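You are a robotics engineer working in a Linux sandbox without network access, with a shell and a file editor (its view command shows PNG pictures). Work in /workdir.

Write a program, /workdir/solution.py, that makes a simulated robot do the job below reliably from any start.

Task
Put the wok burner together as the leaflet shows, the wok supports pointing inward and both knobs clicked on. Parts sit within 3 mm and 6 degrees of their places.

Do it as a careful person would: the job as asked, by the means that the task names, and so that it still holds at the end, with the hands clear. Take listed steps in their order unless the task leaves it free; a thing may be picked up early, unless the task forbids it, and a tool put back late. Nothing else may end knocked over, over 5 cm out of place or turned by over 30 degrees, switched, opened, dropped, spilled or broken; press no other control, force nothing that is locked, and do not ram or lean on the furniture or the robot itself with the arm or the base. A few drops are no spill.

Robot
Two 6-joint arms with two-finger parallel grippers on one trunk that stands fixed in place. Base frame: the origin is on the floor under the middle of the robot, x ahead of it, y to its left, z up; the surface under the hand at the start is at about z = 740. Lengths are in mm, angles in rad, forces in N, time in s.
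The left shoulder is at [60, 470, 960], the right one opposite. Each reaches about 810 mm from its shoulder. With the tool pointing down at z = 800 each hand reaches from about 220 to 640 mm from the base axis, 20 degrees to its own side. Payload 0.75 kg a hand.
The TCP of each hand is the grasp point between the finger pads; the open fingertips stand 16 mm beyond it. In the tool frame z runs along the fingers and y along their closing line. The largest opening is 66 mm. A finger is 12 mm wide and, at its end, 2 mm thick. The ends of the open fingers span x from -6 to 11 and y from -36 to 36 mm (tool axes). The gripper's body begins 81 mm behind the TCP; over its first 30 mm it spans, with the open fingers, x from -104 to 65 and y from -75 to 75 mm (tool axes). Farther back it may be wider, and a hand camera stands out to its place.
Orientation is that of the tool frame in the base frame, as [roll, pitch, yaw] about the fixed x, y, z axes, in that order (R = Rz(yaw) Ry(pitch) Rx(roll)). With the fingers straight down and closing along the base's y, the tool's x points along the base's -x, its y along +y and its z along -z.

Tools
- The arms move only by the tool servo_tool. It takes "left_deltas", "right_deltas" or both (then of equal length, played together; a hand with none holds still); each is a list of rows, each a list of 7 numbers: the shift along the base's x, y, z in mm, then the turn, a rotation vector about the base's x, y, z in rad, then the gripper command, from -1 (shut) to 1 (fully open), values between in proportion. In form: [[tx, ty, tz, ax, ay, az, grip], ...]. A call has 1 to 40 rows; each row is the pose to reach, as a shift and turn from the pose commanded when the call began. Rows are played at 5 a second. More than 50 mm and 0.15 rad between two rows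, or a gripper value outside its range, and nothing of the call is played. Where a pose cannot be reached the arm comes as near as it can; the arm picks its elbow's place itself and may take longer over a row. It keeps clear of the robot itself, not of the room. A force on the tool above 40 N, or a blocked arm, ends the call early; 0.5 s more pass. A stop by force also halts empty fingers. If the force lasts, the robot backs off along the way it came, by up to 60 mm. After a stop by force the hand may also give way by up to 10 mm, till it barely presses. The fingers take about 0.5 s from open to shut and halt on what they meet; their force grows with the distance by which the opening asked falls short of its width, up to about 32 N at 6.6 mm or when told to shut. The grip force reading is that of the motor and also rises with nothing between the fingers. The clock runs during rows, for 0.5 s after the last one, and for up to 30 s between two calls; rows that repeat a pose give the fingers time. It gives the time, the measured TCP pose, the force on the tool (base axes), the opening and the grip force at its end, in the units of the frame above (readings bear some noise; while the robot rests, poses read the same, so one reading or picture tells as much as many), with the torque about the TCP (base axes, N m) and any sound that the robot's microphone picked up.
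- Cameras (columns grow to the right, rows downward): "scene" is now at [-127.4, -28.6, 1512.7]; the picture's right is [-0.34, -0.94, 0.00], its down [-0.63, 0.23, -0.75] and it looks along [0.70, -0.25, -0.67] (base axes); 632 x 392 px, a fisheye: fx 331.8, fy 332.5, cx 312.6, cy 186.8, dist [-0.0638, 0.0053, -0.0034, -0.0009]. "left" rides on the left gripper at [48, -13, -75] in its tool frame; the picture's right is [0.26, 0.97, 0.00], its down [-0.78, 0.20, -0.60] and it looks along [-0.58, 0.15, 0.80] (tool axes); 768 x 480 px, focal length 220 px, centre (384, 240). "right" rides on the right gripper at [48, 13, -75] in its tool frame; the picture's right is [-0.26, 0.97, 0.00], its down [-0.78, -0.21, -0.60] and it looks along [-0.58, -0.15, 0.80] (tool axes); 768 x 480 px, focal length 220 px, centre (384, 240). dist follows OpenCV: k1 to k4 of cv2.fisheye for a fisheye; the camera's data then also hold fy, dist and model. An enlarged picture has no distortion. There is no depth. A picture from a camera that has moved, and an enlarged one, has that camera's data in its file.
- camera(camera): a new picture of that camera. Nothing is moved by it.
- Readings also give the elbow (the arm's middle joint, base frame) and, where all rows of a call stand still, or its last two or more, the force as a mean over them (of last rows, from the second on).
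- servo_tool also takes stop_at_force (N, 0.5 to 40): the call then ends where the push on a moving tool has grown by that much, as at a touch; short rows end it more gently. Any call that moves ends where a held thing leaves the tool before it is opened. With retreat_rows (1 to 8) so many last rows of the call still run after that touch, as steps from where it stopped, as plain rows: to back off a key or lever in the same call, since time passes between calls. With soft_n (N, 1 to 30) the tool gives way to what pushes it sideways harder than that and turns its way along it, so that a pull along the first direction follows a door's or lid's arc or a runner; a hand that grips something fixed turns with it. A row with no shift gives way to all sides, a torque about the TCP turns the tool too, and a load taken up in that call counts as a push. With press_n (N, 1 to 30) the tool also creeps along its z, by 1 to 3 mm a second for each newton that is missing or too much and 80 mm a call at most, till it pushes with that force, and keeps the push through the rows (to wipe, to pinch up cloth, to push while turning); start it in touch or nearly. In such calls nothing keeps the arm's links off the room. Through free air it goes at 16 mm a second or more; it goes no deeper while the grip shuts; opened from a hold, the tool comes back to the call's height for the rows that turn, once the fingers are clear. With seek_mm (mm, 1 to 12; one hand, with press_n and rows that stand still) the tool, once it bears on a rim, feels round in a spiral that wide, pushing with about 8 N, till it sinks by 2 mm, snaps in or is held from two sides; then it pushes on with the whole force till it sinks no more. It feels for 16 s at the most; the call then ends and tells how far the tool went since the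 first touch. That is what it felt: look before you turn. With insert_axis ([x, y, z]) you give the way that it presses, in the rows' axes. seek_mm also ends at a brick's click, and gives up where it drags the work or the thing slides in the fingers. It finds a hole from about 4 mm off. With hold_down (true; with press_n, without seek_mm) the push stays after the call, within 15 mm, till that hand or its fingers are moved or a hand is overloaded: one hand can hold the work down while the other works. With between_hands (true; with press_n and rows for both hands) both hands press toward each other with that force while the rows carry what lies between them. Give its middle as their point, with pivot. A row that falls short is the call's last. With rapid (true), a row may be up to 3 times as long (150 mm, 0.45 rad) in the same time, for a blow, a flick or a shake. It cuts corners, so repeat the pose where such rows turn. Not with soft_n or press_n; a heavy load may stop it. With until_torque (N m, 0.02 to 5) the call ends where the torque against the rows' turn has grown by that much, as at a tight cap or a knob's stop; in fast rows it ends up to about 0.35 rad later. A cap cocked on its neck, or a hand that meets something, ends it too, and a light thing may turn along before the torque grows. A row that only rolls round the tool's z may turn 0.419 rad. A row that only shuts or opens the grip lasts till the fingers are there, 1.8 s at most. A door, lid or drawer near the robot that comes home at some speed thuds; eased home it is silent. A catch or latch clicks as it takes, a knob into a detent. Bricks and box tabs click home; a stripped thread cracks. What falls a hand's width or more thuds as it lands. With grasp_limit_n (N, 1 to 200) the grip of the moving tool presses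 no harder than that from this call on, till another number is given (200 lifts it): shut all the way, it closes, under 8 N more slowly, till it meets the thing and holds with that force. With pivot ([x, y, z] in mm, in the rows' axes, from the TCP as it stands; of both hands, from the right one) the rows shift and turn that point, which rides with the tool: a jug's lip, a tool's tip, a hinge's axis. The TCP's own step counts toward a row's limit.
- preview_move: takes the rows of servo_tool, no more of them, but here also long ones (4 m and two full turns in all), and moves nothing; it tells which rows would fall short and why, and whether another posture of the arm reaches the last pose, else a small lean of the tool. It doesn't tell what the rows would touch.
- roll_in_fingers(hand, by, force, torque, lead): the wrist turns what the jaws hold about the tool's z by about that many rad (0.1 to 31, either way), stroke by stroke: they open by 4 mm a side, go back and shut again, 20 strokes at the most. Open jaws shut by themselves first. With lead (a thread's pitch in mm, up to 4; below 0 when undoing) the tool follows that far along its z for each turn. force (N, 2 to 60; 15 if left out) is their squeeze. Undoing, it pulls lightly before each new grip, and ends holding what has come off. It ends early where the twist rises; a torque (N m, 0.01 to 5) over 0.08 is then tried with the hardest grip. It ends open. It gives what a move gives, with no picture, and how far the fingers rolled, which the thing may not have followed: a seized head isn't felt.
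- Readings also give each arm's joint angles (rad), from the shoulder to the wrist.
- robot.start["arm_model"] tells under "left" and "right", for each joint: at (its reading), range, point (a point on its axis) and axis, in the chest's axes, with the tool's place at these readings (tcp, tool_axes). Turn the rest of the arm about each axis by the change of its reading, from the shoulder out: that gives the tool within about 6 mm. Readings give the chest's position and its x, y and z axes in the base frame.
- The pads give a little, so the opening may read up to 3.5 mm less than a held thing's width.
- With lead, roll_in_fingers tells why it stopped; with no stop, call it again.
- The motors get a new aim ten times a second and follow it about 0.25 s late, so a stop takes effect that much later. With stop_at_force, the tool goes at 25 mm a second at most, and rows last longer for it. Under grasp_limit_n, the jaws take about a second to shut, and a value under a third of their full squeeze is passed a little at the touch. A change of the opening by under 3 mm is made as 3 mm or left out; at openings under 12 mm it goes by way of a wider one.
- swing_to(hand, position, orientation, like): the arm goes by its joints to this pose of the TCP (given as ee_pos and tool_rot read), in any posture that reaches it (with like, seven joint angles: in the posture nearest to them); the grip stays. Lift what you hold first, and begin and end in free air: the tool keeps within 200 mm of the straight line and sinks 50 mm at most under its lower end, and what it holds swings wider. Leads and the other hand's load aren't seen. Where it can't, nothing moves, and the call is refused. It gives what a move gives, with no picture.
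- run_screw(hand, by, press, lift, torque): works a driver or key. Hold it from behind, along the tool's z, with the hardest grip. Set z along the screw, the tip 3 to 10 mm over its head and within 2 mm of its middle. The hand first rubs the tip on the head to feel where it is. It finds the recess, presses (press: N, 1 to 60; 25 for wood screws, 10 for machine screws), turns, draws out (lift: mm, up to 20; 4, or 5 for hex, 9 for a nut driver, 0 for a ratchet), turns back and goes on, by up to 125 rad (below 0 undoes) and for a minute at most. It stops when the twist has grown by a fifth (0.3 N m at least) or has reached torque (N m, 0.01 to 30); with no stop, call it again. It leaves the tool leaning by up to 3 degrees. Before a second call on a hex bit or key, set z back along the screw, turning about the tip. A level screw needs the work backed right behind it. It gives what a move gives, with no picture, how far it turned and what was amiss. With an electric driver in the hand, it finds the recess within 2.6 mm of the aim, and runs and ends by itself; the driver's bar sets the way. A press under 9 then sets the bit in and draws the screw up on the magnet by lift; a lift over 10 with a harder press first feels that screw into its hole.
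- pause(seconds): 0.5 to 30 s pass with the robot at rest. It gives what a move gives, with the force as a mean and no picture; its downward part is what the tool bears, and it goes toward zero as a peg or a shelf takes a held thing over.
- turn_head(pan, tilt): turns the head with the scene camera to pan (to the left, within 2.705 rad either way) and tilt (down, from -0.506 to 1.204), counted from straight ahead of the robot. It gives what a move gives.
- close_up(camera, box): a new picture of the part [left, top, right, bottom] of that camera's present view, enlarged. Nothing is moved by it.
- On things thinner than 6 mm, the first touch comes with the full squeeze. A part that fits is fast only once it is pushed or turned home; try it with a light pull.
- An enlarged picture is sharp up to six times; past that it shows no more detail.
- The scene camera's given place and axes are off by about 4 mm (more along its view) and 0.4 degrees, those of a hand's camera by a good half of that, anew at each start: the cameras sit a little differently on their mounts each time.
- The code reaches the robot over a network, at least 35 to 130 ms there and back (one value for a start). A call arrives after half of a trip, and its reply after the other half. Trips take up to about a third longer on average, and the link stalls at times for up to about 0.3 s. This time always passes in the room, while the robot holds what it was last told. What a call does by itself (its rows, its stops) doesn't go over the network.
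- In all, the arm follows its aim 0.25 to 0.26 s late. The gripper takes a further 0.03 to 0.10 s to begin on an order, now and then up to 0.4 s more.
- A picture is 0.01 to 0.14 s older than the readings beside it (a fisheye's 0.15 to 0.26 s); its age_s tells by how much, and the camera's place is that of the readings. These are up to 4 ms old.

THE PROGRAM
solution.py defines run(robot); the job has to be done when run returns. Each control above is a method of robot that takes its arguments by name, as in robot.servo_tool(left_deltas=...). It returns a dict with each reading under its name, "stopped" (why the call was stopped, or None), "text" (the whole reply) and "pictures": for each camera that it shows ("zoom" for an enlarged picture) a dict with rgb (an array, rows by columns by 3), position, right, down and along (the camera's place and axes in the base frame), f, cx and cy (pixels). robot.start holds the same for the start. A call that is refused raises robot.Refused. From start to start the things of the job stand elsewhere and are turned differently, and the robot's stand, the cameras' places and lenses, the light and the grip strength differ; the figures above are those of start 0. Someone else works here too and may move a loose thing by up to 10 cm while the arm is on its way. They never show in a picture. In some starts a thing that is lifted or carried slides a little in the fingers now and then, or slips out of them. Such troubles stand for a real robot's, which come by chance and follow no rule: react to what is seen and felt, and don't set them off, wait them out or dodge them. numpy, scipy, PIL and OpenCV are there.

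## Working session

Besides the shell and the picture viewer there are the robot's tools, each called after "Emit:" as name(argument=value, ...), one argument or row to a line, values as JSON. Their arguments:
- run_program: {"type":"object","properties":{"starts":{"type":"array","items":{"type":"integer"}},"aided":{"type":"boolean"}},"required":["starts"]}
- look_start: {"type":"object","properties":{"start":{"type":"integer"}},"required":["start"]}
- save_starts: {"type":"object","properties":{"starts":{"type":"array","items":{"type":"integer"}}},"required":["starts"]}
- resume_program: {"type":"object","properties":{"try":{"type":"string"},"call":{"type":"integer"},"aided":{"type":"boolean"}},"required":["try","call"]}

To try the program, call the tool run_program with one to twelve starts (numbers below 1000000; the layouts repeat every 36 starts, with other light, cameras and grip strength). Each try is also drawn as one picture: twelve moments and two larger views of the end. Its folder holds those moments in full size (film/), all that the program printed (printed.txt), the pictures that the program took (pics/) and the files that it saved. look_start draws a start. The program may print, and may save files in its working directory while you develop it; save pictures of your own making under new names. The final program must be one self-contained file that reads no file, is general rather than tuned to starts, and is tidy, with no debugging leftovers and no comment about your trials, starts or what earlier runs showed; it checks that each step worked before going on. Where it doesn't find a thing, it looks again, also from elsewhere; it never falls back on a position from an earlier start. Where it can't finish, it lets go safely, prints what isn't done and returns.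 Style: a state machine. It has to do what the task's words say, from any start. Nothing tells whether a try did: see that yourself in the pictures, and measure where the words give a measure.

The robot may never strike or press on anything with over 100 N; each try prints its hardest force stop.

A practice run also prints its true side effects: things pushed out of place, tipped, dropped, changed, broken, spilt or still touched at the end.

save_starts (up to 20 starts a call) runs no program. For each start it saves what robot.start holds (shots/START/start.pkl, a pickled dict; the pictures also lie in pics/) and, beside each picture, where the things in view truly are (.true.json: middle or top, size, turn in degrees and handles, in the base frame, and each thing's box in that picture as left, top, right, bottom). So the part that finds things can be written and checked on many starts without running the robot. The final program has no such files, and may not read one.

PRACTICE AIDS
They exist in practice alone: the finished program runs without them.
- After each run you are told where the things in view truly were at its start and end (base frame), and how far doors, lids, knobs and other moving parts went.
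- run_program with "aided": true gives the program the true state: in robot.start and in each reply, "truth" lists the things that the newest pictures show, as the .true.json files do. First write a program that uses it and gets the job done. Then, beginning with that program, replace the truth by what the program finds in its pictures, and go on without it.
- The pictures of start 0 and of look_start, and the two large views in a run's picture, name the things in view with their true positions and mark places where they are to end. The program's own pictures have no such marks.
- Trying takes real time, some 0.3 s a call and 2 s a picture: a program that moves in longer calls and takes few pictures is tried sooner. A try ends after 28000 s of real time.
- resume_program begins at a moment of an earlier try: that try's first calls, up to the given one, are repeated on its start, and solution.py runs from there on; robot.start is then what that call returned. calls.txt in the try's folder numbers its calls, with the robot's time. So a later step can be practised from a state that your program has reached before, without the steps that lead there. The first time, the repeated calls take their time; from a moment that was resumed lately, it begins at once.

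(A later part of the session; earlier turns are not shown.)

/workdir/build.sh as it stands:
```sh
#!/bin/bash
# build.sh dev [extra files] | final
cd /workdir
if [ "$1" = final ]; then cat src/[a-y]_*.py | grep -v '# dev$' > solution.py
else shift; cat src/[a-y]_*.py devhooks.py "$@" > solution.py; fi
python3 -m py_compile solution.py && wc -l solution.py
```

```bash
cd /workdir && sed -n 301,700p src/i_task.py
```

```text
        show("look", view, [part.body], [camera.fingers])  # dev
        return self.descend if quality else self.lose_part

    def descend(self):
        """Comes down to just above the part, looks again, and goes on till the fingers are round it."""
        arm, camera, part = self.arm, self.camera, self.part
        goal = part.pose @ self.plan.grasp
        way_out = self.way_out(goal)
        arm.glide(shifted(goal, way_out * min(part.kind.heights(part.pose)[1] + 22 - goal[2, 3], HOVER)))
        view = camera.take(part.bounds(8))
        before = part.pose  # dev
        quality = camera.locate(view, part, spread(0.3, 0.2, 0.1, 0.5) if part.stands else spread(0.5, 0.5, 1, 2), self.screens(part))
        trace("look", quality, (part.pose - before)[:3, 3], (arm.tool - part.pose @ self.plan.grasp)[:3, 3], arm.errors * 1e3, arm.offset)  # dev
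        show("look", view, [part.body], [camera.fingers])  # dev
        if not quality:
            arm.glide(shifted(arm.tool, UP * 20))
            return self.lose_part
        goal = part.pose @ self.plan.grasp
        arm.glide(shifted(goal, way_out * 2))
        for _ in range(3):
            if norm(apply(arm.tool, PINCH) - apply(goal, PINCH)) < (1.8 if part.stands else 1.2):
                break
            arm.nudge(goal, free=True)
        trace("at grasp", (inv(goal) @ arm.tool)[:3, 3])  # dev
        if norm(apply(arm.tool, PINCH) - apply(goal, PINCH)) > 6:
            raise Blocked("not round the part")
        return self.grip

    def grip(self):
        arm, part, kind = self.arm, self.part, self.kind
        self.grasp = self.plan.grasp
        arm.fingers(0)
        if not self.pinches():
            return self.drop_out
        self.grasp = inv(part.pose) @ arm.tool
        self.grasp = self.grasp @ pose((0, apply(inv(self.grasp), apply(self.plan.grasp, PINCH))[1], 0))
        if self.plan.seat is not None and max(misfit(kind, self.seat, self.held)[:2]) < 3.5:
            return self.true_up if kind is SMALL_CAP else self.centre
        arm.bear(kind.weight, apply(inv(self.grasp), UP * kind.height / 2))
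        self.misses = 0
        for hand in self.arms:
            hand.heard = ""
        arm.glide(shifted(arm.tool, UP * 18), 6.0)
        if self.held[2, 3] < part.pose[2, 3] + 5:
            return self.give_back
        arm.glide(shifted(arm.tool, UP * 14))
        if not self.check_hold(self.camera.take(Thing(kind, self.held).bounds(10))):
            return self.drop_out
        return self.carry if self.plan.seat is not None else self.set_down

    def give_back(self):
        """The arm cannot lift the part from here."""
        trace("GIVE BACK")  # dev
        self.arm.shunned.append(self.arm.joints)
        self.arm.nudge(shifted(self.part.pose, -UP * 2) @ self.grasp, 4.0)
        self.let_go()
        self.setbacks += 1
        return self.choose

    def drop_out(self):
        """The fingers do not hold the part."""
        trace("DROP OUT gap", self.arm.gap)  # dev
        if self.plan.seat is not None and self.grasp is not None and misfit(self.kind, self.seat, self.held)[0] < 8:
            return self.release           # it may have dropped into place
        self.let_go()
        return self.lose_part

    def lose_part(self):
        """The part is not seen where it was believed to be. On its seat it is first looked at from elsewhere."""
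        trace("LOST")  # dev
        mounted = self.plan.seat is not None and misfit(self.kind, self.seat, self.held)[0] < 8
        if mounted or self.setbacks >= 1:
            self.arm.shunned.append(self.arm.solve(self.part.pose @ self.plan.grasp))
        self.setbacks += 1
        if mounted and self.setbacks < 4:
            self.part.pose = self.seat
            return self.revisit
        self.scene.parts.remove(self.part)
        self.scene.fallen.add(self.kind)
        return self.survey

    def put_aside(self):
        """Finds a place on the table for a part that will not go on as it is held."""
        kind, relief = self.kind, self.relief(self.part)
        spots = some_of(free_spots(self.scene.frame, relief, kind.radius + 20, kind.wall + 40), 80)
        meant = self.plan.grasp if self.part.stands else self.grasp
        cost, spot = unloading_spot(self.arm, kind, self.grasp, meant, spots, relief)
        trace("PUT ASIDE", cost, spot[:3, 3], spot[2, :3])  # dev
        if np.isinf(cost):
            return self.bring_back
        self.plan.seat, self.plan.spot, self.plan.landing = None, spot, upright(*spot[:2, 3], TABLE, yaw_of(spot))
        self.setbacks += 2
        return self.set_down

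    def bring_back(self):
        """Takes the part back to where it came from."""
        self.travel(self.arm, shifted(self.part.pose @ self.plan.grasp, UP * 30))
        self.arm.glide(shifted(self.arm.tool, -UP * (self.kind.heights(self.held)[0] - TABLE)), 6.0)
        self.let_go()
        self.setbacks += 2
        return self.take_stock

    def set_down(self):
        arm, kind, spot = self.arm, self.kind, self.plan.spot
        if not kind.turns and self.plan.landing is None:
            turned, cost = easiest_turn(arm, kind, spot, self.grasp, self.relief(self.part), 72)
            spot = turned if np.isfinite(cost) else spot
        self.travel(arm, shifted(spot, UP * 25) @ self.grasp)
        if not self.check_hold(self.camera.take(Thing(kind, self.held).bounds(10))):
            return self.drop_out
        arm.glide(shifted(spot, UP * 8) @ self.grasp, 8.0)
        arm.nudge(shifted(spot, UP * -3) @ self.grasp)
        trace("set down", (inv(spot) @ self.held)[:3, 3])  # dev
        self.part.pose = spot if self.plan.landing is None else self.plan.landing
        self.setbacks += 0.5
        self.let_go()
        return self.take_stock

    # ------------------------------------------------------------ states: putting it on

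    def carry(self):
        arm, kind = self.arm, self.kind
        seat, relief = self.seats(kind)[self.plan.seat], self.relief(self.part)
        target, cost = easiest_turn(arm, kind, seat, self.grasp, relief, kind.turns or 72)
        if not np.isfinite(cost) and not self.has_slipped():
            target, cost = easiest_turn(arm, kind, seat, self.plan.grasp, relief, kind.turns or 72)
        trace("carry cost", cost)  # dev
        if not np.isfinite(cost):
            return self.put_aside
        self.travel(arm, shifted(target, UP * (kind.entry + 18)) @ self.grasp)
        view = self.camera.take()
        self.look_at_assembly(view, 12)
        show("wide", view, [self.scene.frame.body], [self.camera.fingers, (kind.shape, self.held)] + self.screens(self.scene.frame, self.part))  # dev
        return self.line_up

    def has_slipped(self):
        """Whether the part lies in the fingers much unlike it was meant to."""
        meant = self.plan.grasp
        return norm(apply(self.grasp, PINCH) - apply(meant, PINCH)) > 6 or angle_between(self.grasp[2, :3], meant[2, :3]) > 8 * DEG

    def line_up(self):
        """Brings the part right over its seat, by eye."""
        arm, kind = self.arm, self.kind
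        for _ in range(6):
            if not self.sight():
                return self.drop_out
            aside, height, tilt, turn = misfit(kind, self.seat, self.held)
            trace("line up", (inv(self.seat) @ self.held)[:3, 3], "tilt", tilt / DEG, "turn", turn / DEG)  # dev
            if self.has_slipped() and np.isinf(toil(arm, (self.seat @ self.grasp)[None], self.relief(self.part), arm.gap + 5)[0]):
                return self.put_aside
            if aside < 1.7 and height < kind.entry + 7 and max(tilt, turn) < 2 * DEG:
                break
            arm.nudge(self.seat @ pose(UP * (kind.entry + 4)) @ self.grasp, 3.0, height > kind.entry + 1)
        if aside > 4 or height > kind.entry + 11:
            raise Blocked("not lined up")
        return self.enter if kind in SNUG else self.lower

    def aim_at(self, height):
        """Moves the part to a height over its seat; the more often it has missed, the farther round that."""
        spiral = 0.55 * math.sqrt(max(self.misses - 1, 0)) * spin(2.4 * self.misses, 2)[:, 0]
        self.arm.nudge(self.seat @ pose(spiral + UP * height) @ self.grasp)
        trace("lower", height, (inv(self.seat) @ self.held)[:3, 3])  # dev

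    def enter(self):
        """Sets a snug part on its peg and bears straight down, a little more each time, till it slips on."""
        self.aim_at(self.kind.entry - 3)
        for _ in range(5):
            if self.height < self.kind.entry - 5.5:
                return self.lower
            self.arm.push(-UP * 1.5, self.held[:3, 3], 3)
        return self.lower if self.height < self.kind.entry - 5 else self.check_depth

    def lower(self):
        """Lowers the part in short steps, so that it bears only lightly on whatever stops it."""
        entry, floor = self.kind.entry, 2.0 if self.kind in KNOBS else -3.0
        height, stalls = min(self.height, entry), 0
        while height > floor + 4.5 and stalls < 2:
            self.aim_at(max(height - (7 if height > entry - 10 else 12), floor))
            height, stalls = min(self.height, height), 0 if self.height < height - 2.5 else stalls + 1
        return self.check_depth

    def check_depth(self):
        """Looks whether the part has gone on; if not, lifts it to try again."""
        arm, kind = self.arm, self.kind
        if not self.sight():
            return self.drop_out
        aside, height, tilt, _ = misfit(kind, self.seat, self.held)
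        trace("lowered", (inv(self.seat) @ self.held)[:3, 3], "tilt", tilt / DEG)  # dev
        if height < kind.entry - 6.5 and aside < 4.5:
            return {SMALL_CAP: self.true_up, RING: self.centre, SUPPORT: self.centre}.get(kind, self.release)
        self.misses += 1
        arm.glide(shifted(arm.tool, UP * (kind.entry + 6 - height)), 4.0)
        if self.misses < 6:
            return self.line_up
        arm.shunned.append(arm.joints)
        return self.put_aside

    def drift(self, T):
        """The shift round the spigot that takes a small cap at T to its place in the frame."""
        place = min(seats_of(SMALL_CAP, self.scene.frame.pose), key=lambda seat: norm(seat[:3, 3] - T[:3, 3]))[:3, 3]
        along = unit(np.cross(UP, place - self.scene.frame.pose[:3, 3]))
        return along * (along @ (place - T[:3, 3]))

    def true_up(self):
        """The head turns easily on its spigot. The cap in hand serves as a handle to turn it back."""
        for excess in (0.4, 1.4, 2.4, 3.4):
            drift = max(self.drift(self.seat), self.drift(self.held), key=norm)
            if norm(drift) < 1.4:
                break
            self.arm.nudge(shifted(self.seat, self.drift(self.seat) + unit(drift) * excess) @ self.grasp)
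            self.sight()
            trace("true up", norm(drift), norm(self.drift(self.seat)), norm(self.drift(self.held)))  # dev
        return self.release

    def centre(self):
        """Moves a part that has play on its seat to the middle of that play."""
        for _ in range(4):
            aside, _, _, turn = misfit(self.kind, self.seat, self.held)
            if aside < (1.1 if self.kind is RING else 2.0) and turn < 1.2 * DEG:
                break
            self.arm.nudge(self.seat @ self.grasp)
            if not self.sight():
                return self.drop_out
            trace("centre", (inv(self.seat) @ self.held)[:3, 3], yaw_of(inv(self.seat) @ self.held) / DEG)  # dev
        return self.release

    def release(self):
        self.part.pose = self.seat
        self.plan.grasp = self.grasp
        self.let_go()
        return self.inspect

    def regrip_plan(self):
        """The easiest way to get at the part that has just been put on."""
        kind, part, relief = self.kind, self.part, self.relief(self.part)
        plans = [Plan(*cheapest(kind, taking_costs(arm, kind, part.pose, relief)), arm, part, self.plan.seat) for arm in self.arms]
        return min(plans, key=lambda plan: plan.cost)

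    def revisit(self):
        """Brings a hand over that part again."""
        self.plan = self.regrip_plan()
        self.arm.opening = openings(self.kind)[0]
        self.travel(self.arm, shifted(self.part.pose @ self.plan.grasp, UP * HOVER))
        self.look_at_assembly(self.camera.take(), 12)
        return self.inspect

    def inspect(self):
        """Makes sure that the part sits as it should."""
        part, camera = self.part, self.camera
        self.look_at_assembly(camera.take())
        view = camera.take(part.bounds(12))
        self.look_at_assembly(view)
        part.pose, screens = self.seat, [camera.fingers, *self.screens(part)]
        log_fit("placed", view, [part.body], screens, pivot=part.middle)  # dev
        match = fit(view, [part.body], part.middle, spread(1, 2, 1.5, 4), (4, 2.5, 1.2, 0.8), screens)
        if match.quality < 0.55:
            starts = [pose(UP * z) for z in np.arange(0, part.kind.entry + 4, 4)]
            other = search(view, [part.body], part.middle, spread(2, 2, 4, 4), starts, screens)
            match = other if other.quality > match.quality + 0.1 else match
        part.pose = match.motion @ part.pose
        aside, height, tilt, turn = misfit(part.kind, self.seat, part.pose)
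        trace("placed", match.quality, (inv(self.seat) @ part.pose)[:3, 3], np.degrees(rotvec(inv(self.seat) @ part.pose)))  # dev
        show("placed", view, [part.body], screens)  # dev
        if match.quality < 0.3:
            return self.lose_part
        level = tilt < max(4 * DEG, 2 / part.kind.radius)
        if aside < 2.7 and height < 5 and level and turn < (3 if self.setbacks < 6 else 5) * DEG:
            return self.press if part.kind in KNOBS and not self.snapped else self.check_head
        trace("NOT SEATED")  # dev
        self.setbacks += 2
        return self.approach if self.setbacks <= PATIENCE else self.finish

    def check_head(self):
        """If the last cap has left the head turned, it is taken hold of again."""
        last = self.kind is SMALL_CAP and len(self.free_seats(SMALL_CAP)) == 1
        if last and norm(self.drift(self.seat)) > 1.5 and self.setbacks < 3:
            plan = self.regrip_plan()
            trace("HEAD TURNED", norm(self.drift(self.seat)), plan.cost)  # dev
            if plan.cost < 2 * EASY:
                self.plan = plan
                self.setbacks += 1
                return self.approach
        return self.tick_off

    def press(self):
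        """Pushes a knob home with the shut fingers, harder and harder till it snaps."""
        arm, top = self.arm, apply(self.seat, UP * self.kind.height)
        arm.fingers(0)
        for _ in range(2):
            arm.nudge(shifted(arm.tool, top + UP * 5 - apply(arm.tool, FINGERTIP)), 4.0, free=True)
            arm.nudge(shifted(arm.tool, top + UP * 5 - apply(arm.tool, FINGERTIP)), free=True)
            arm.nudge(shifted(arm.tool, top - apply(arm.tool, FINGERTIP)))
            touching = arm.command
            for _ in range(10):
                if self.snapped or norm(arm.force) > 33:
                    break
                arm.push(-UP * (4 if norm(arm.force) < 25 else 2.5), top)
                trace("push", apply(arm.tool, FINGERTIP) - top, arm.force)  # dev
            arm.play([touching])
            arm.glide(shifted(arm.tool, UP * 35))
            if self.snapped:
                return self.tick_off
            self.look_at_assembly(self.camera.take())
        arm.shunned.append(arm.joints)
        self.setbacks += 3
        return self.revisit if self.setbacks <= PATIENCE else self.finish

    @property
    def snapped(self):
        return any(sound in arm.heard for arm in self.arms for sound in ("snap", "click"))

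    def tick_off(self):
        self.part.seat = self.plan.seat
        self.setbacks = 0
        return self.take_stock

    def review(self):
        """Looks at the finished burner. A support that has been brushed and turned is gone back to."""
        supports, self.reviews = self.scene.seated(SUPPORT), self.reviews + 1
        for part, angle in zip(supports, self.scene.twists(supports)):
            turn = misfit(SUPPORT, self.seats(SUPPORT)[part.seat], part.pose @ upright(0, 0, 0, angle))[3]
            if turn > 3.3 * DEG and self.reviews < 6:
                self.plan = dataclasses.replace(self.plan, part=part, seat=part.seat)
                part.seat = None
                return self.revisit
        return self.finish

    # ------------------------------------------------------------ states: trouble and the end

    def back_off(self):
        """After a move that was cut short: up and away, and then on with what was being done."""
        self.setbacks += 1
        if self.setbacks > PATIENCE + 7:
            return None
        for arm in self.arms:
            if arm.parked:
                arm.swing_home()          # a stop resets the commanded poses of both arms
        holding = self.grasp is not None and self.pinches()
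        if holding and self.setbacks > PATIENCE + 2:
            return self.abandon
        if holding and norm((self.held - self.part.pose)[:2, 3]) < 20:
            return self.give_back
        for arm in self.arms:
            if not arm.parked:
                arm.retreat()
        if holding:
            return self.carry if self.plan.seat is not None and self.setbacks < 5 else self.put_aside
        if self.grasp is not None:
            return self.drop_out
        if self.plan and self.part in self.scene.loose() and self.kind.heights(self.part.pose)[0] > TABLE + 10:
            return self.revisit if self.setbacks <= PATIENCE else self.finish
        return self.survey if self.scene.frame else self.finish

    def abandon(self):
        """Sets the part down on whatever is under it."""
        drop = self.relief(self.part).headroom(apply(self.held, self.kind.shape.edges[:, :3]))[0]
        with contextlib.suppress(Blocked):
            self.arm.glide(shifted(self.arm.tool, -UP * drop), 8.0)
        self.let_go()
        return self.finish

    def finish(self):
        for arm in self.arms:
            self.park(arm)
        return None

    def report(self):
        for kind in STEPS:
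            missing = kind.count - len(self.scene.seated(kind))
            if missing:
                print(f"not done: {missing} x {kind.name}")


def run(robot):
    builder = Builder(robot)
    state = builder.begin
    while state:
        try:
            state = state()
        except (Blocked, robot.Refused) as why:
            trace("BLOCKED", state.__name__, str(why))  # dev
            state = builder.back_off
    builder.report()
    flush_logs()  # dev
```

```bash
cd /workdir && ./build.sh final && python3 -m pyflakes solution.py 2>&1 | head; cat > chk.py <<'E'
import ast,sys,re,collections
src=open('solution.py').read()
t=ast.parse(src)
names=collections.Counter(re.findall(r'[A-Za-z_]\w*',src))
for n in ast.walk(t):
    if isinstance(n,(ast.FunctionDef,ast.ClassDef)) and names[n.name]<2 and not n.name.startswith('__'): print('unused def',n.name,n.lineno)
for n in t.body:
    if isinstance(n,ast.Assign):
        for x in ast.walk(n):
            if isinstance(x,ast.Name) and isinstance(x.ctx,ast.Store) and names[x.id]<2: print('unused const',x.id)
for f in ast.walk(t):
    if isinstance(f,ast.FunctionDef):
        st={x.id for x in ast.walk(f) if isinstance(x,ast.Name) and isinstance(x.ctx,ast.Store)}
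        ld={x.id for x in ast.walk(f) if isinstance(x,ast.Name) and isinstance(x.ctx,ast.Load)}
        args={a.arg for a in f.args.args}
        for v in (st|args)-ld-{'_','self'}: print('unused var',f.name,v,f.lineno)
attrs=collections.Counter()
stores=set()
for x in ast.walk(t):
    if isinstance(x,ast.Attribute):
        if isinstance(x.ctx,ast.Store): stores.add(x.attr)
        else: attrs[x.attr]+=1
print('stored never read',[a for a in stores if not attrs[a]])
import builtins
defined={x.id for x in ast.walk(t) if isinstance(x,ast.Name) and isinstance(x.ctx,ast.Store)}|{n.name for n in ast.walk(t) if isinstance(n,(ast.FunctionDef,ast.ClassDef))}|{a.arg for a in ast.walk(t) if isinstance(a,ast.arg)}|{(a.asname or a.name).split('.')[0] for a in ast.walk(t) if isinstance(a,ast.alias)}|{h.name for h in ast.walk(t) if isinstance(h,ast.ExceptHandler)}
print('undefined',{x.id for x in ast.walk(t) if isinstance(x,ast.Name) and x.id not in defined and not hasattr(builtins,x.id)})
L=src.split('\n')
print('long',[(i+1,len(l)) for i,l in enumerate(L) if len(l)>125])
E
python3 chk.py; grep -n "trace\|show(\|log_\|dev\b\| why" solution.py
```

```text
2147 solution.py
python3.13: No module named pyflakes
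unused def turn_onto 81
unused var calibrate quality 1707
unused var check_depth tilt 1956
stored never read []
undefined set()
long [(450, 127), (650, 127), (707, 131), (708, 131), (1005, 131), (1025, 131), (1054, 134), (1078, 127), (1153, 135), (1175, 127), (1207, 130), (1281, 126), (1321, 128), (1426, 128), (1435, 127), (1451, 135), (1496, 126), (1798, 134), (1915, 131), (1924, 130), (2007, 131)]
2145:        except (Blocked, robot.Refused) as why:
```

```bash
cd /workdir && cat sub.py; cat ed.py | head -20; awk 'length>120 && !/# dev$/ {print FILENAME": "FNR": "length": "$0}' src/*.py; ls runs/034_start108 runs/034_start108/v | head -40
```

```text
def sub(f,a,b,n=1):
    s=open(f).read(); assert a in s,(f,a); open(f,'w').write(s.replace(a,b,n))
def between(f,a,b,new):
    s=open(f).read(); i=s.index(a); j=s.index(b,i+1) if b else len(s); open(f,'w').write(s[:i]+new+s[j:])
from sub import *
sub('src/h_scene.py','''                note(best_of(recognise(view, kind, places[peak], 55 if kind is HEAD else 15,
                                       kind.rests if kind in self.fallen else kind.rests[:1], screens) for kind in kinds))
''','''                sightings = [recognise(view, kind, places[peak], 55 if kind is HEAD else 15, [rest], screens)
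                             for kind in kinds for rest in kind.rests[:None if kind in self.fallen else 1]]
                note(max(sightings, key=lambda sighting: sighting.quality + 0.05 * sighting.thing.stands))
''')
src/c_vision.py: 240: 121:         match = fit(view, [(shape, start @ T) for shape, T in bodies], apply(start, pivot), covariance, reaches, screens)
src/c_vision.py: 244: 127:         return match._replace(quality=match.quality * min(match.count / usual, 1))     # a pose that hides itself proves little
src/c_vision.py: 249: 121:     return max((judged(fit_from(match.motion, (2.5, 1.2, 0.8))) for match in likeliest), key=lambda match: match.quality)
src/d_parts.py: 140: 121: HEAD = Kind("burner head", head_shape(), 1, 55, 57, 6, 29.3, 1.8, 16, ((51, 9.5),), tumbles=((39.6, 0),), axes=(90, 270))
src/d_parts.py: 141: 121: LARGE_CAP = Kind("large cap", cap_shape(15), 1, 25, 17, 0, 16, 0.5, 34, ((20, 4), (21, 11)), tumbles=((0, 83), (0, 180)))
src/d_parts.py: 142: 121: SMALL_CAP = Kind("small cap", cap_shape(11), 6, 25, 13, 0, 16, 0.3, 26, ((20, 4), (21, 11)), tumbles=((0, 83), (0, 180)))
src/d_parts.py: 146: 123: RED_KNOB, BLACK_KNOB = (Kind(name, knob_shape(paint), 1, 22, 16, 0, 14, 0.1, 31, ((12, 7.5), (16, 11)), tumbles=((0, 90),))
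src/e_arm.py: 15: 127: # How wrong the six joints (rad) and the place of the arm's foot (mm) may be read, and how that drifts at rest and on the move.
src/e_arm.py: 72: 131:         fore = np.sin(shoulder + elbow) * (1 + 0.25 * np.cos(bend)) + 0.25 * np.cos(shoulder + elbow) * np.sin(bend) * np.cos(roll)
src/e_arm.py: 73: 131:         return np.multiply.outer(np.sin(shoulder + self.crook), [0, 1, 0, 0, 0, 0]) + np.multiply.outer(fore, [0, 0.6, 1, 0, 0, 0])
src/e_arm.py: 191: 121:         """Rises clear of whatever has stopped it. Short of its aim it knows its command only roughly, till it swings."""
src/f_eyes.py: 82: 131:         match = search(view, [(finger_shape(self.arm.gap), np.eye(4))], view.eye, axes @ spread(2, 3.5, 0.2, 0.2) @ axes.T, starts)
src/f_eyes.py: 104: 131:             starts = starts[1:] + [pose(view.pose[:3, :2] @ aside) for aside in itertools.product((-9, -4.5, 0, 4.5, 9), repeat=2)]
src/f_eyes.py: 135: 134:                 starts += [twist(pivot, 0, tool[:3, :3] @ turn * DEG) for turn in itertools.product((-8, -4, 4, 8), (-6, 0, 6), (0,))]
src/g_plan.py: 21: 127:     points += [(x, y, z) for x, z in ((35, -68), (53, -68), (60, -78), (66, -95), (66, -125)) for y in np.linspace(-36, 36, 5)]
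src/g_plan.py: 67: 124:     """Tool poses in the part's frame, a row for each lean, hold and side and a column for each heading, and their costs."""
src/g_plan.py: 96: 135:     touch, near, wide = np.minimum([touch, near, wide], np.array(relief.headroom(spread_points(poses[fine], points[body])))[[1, 2, 2]])
src/g_plan.py: 118: 127:         cost += 9 * ramp(np.arccos(-poses[..., 2, 2]), 18 * DEG, 42 * DEG) ** 2      # a lean brings the camera down to its rim
src/g_plan.py: 149: 125:     """Places on the table with so much room round them and so far from its edge, the nearest to the robot's middle first."""
src/g_plan.py: 150: 130:     spots = np.array([frame.pose @ pose((x, y, 0)) for x in np.arange(TABLE_EDGE + inset, 141, 20) for y in range(-420, 421, 20)])
src/g_plan.py: 224: 126:     places = np.array([spot @ upright(0, 0, 0, yaw) @ rest for rest in kind.rests for spot in spots for yaw in HEADINGS[::4]])
src/g_plan.py: 234: 125:     totals = np.array([odd_costs(arm, kind, part.pose @ spins, relief)[:, None] + after for arm, after in zip(arms, onward)])
src/g_plan.py: 251: 124:     """The best pose on the table for a part that is held unlike it was meant: upright, or so near that it rights itself."""
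src/g_plan.py: 264: 128:     """Joint positions that lead up, and those that lead across and down to the goal, with the points (tool axes) kept clear."""
src/h_scene.py: 91: 128:         quality, frame = best_of(settle(view, FRAME, rough.pose @ upright(0, 0, 0, k * math.pi / 2), screens) for k in range(4))
src/h_scene.py: 101: 127:         quality, self.leaflet = seek(view, LEAFLET, guess[:, 3], 110, yaw_of(guess) + np.arange(-9, 10, 3) * DEG, [frame.body])
src/h_scene.py: 120: 135:         matches = [fit(view, [part.body], part.pose[:3, 3], spread(1.5, 1, 0.5, 5), (6, 3, 1.5), self.screens(part)) for part in parts]
src/h_scene.py: 130: 122:             view = self.picture(apply(self.frame.pose, list(itertools.product((-222, 400), (y - 220, y + 220), (0, 50)))))
src/h_scene.py: 157: 125:                 rough = [scan(view, kind.shape, [pose(place)], 88, 8) for place in places if view.shows(view.project(place))]
src/h_scene.py: 169: 126:                 girth = cv2.distanceTransform((blobs & (view.clear > 0.5)).astype(np.uint8), cv2.DIST_L2, 3) * depths / view.f
src/i_task.py: 20: 121:         return [frame @ upright(0, 0, PEG_FOOT, k * math.pi / 2) @ upright(POST, POST, 0, math.pi / 4) for k in range(4)]
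src/i_task.py: 175: 123:             quality = camera.locate(view, crown, spread(0.7, 0.4, 0.3, 1), held, span, riders=self.scene.seated(SMALL_CAP))
src/i_task.py: 293: 123:             if other.quality > max(0.55, same.quality + 0.04) and turned_from(kind, believed, other.thing.pose) > 12 * DEG:
src/i_task.py: 312: 134:         quality = camera.locate(view, part, spread(0.3, 0.2, 0.1, 0.5) if part.stands else spread(0.5, 0.5, 1, 2), self.screens(part))
src/i_task.py: 439: 131:         return norm(apply(self.grasp, PINCH) - apply(meant, PINCH)) > 6 or angle_between(self.grasp[2, :3], meant[2, :3]) > 8 * DEG
src/i_task.py: 449: 130:             if self.has_slipped() and np.isinf(toil(arm, (self.seat @ self.grasp)[None], self.relief(self.part), arm.gap + 5)[0]):
src/i_task.py: 536: 131:         plans = [Plan(*cheapest(kind, taking_costs(arm, kind, part.pose, relief)), arm, part, self.plan.seat) for arm in self.arms]
runs/034_start108:
calls.txt
film
film.png
log.pkl
pics
printed.txt
solution.py
trace.txt
v

runs/034_start108/v:
001_leaflet.jpg
002_survey.jpg
003_survey.jpg
004_survey.jpg
005_calibrate.jpg
006_calibrate.jpg
007_calibrate.jpg
008_calibrate.jpg
009_look.jpg
010_look.jpg
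011_hold.jpg
012_wide.jpg
013_hold.jpg
014_hold.jpg
015_hold.jpg
016_placed.jpg
017_look.jpg
018_look.jpg
019_hold.jpg
020_hold.jpg
021_look.jpg
022_look.jpg
023_hold.jpg
024_wide.jpg
025_hold.jpg
026_hold.jpg
027_hold.jpg
028_placed.jpg
```

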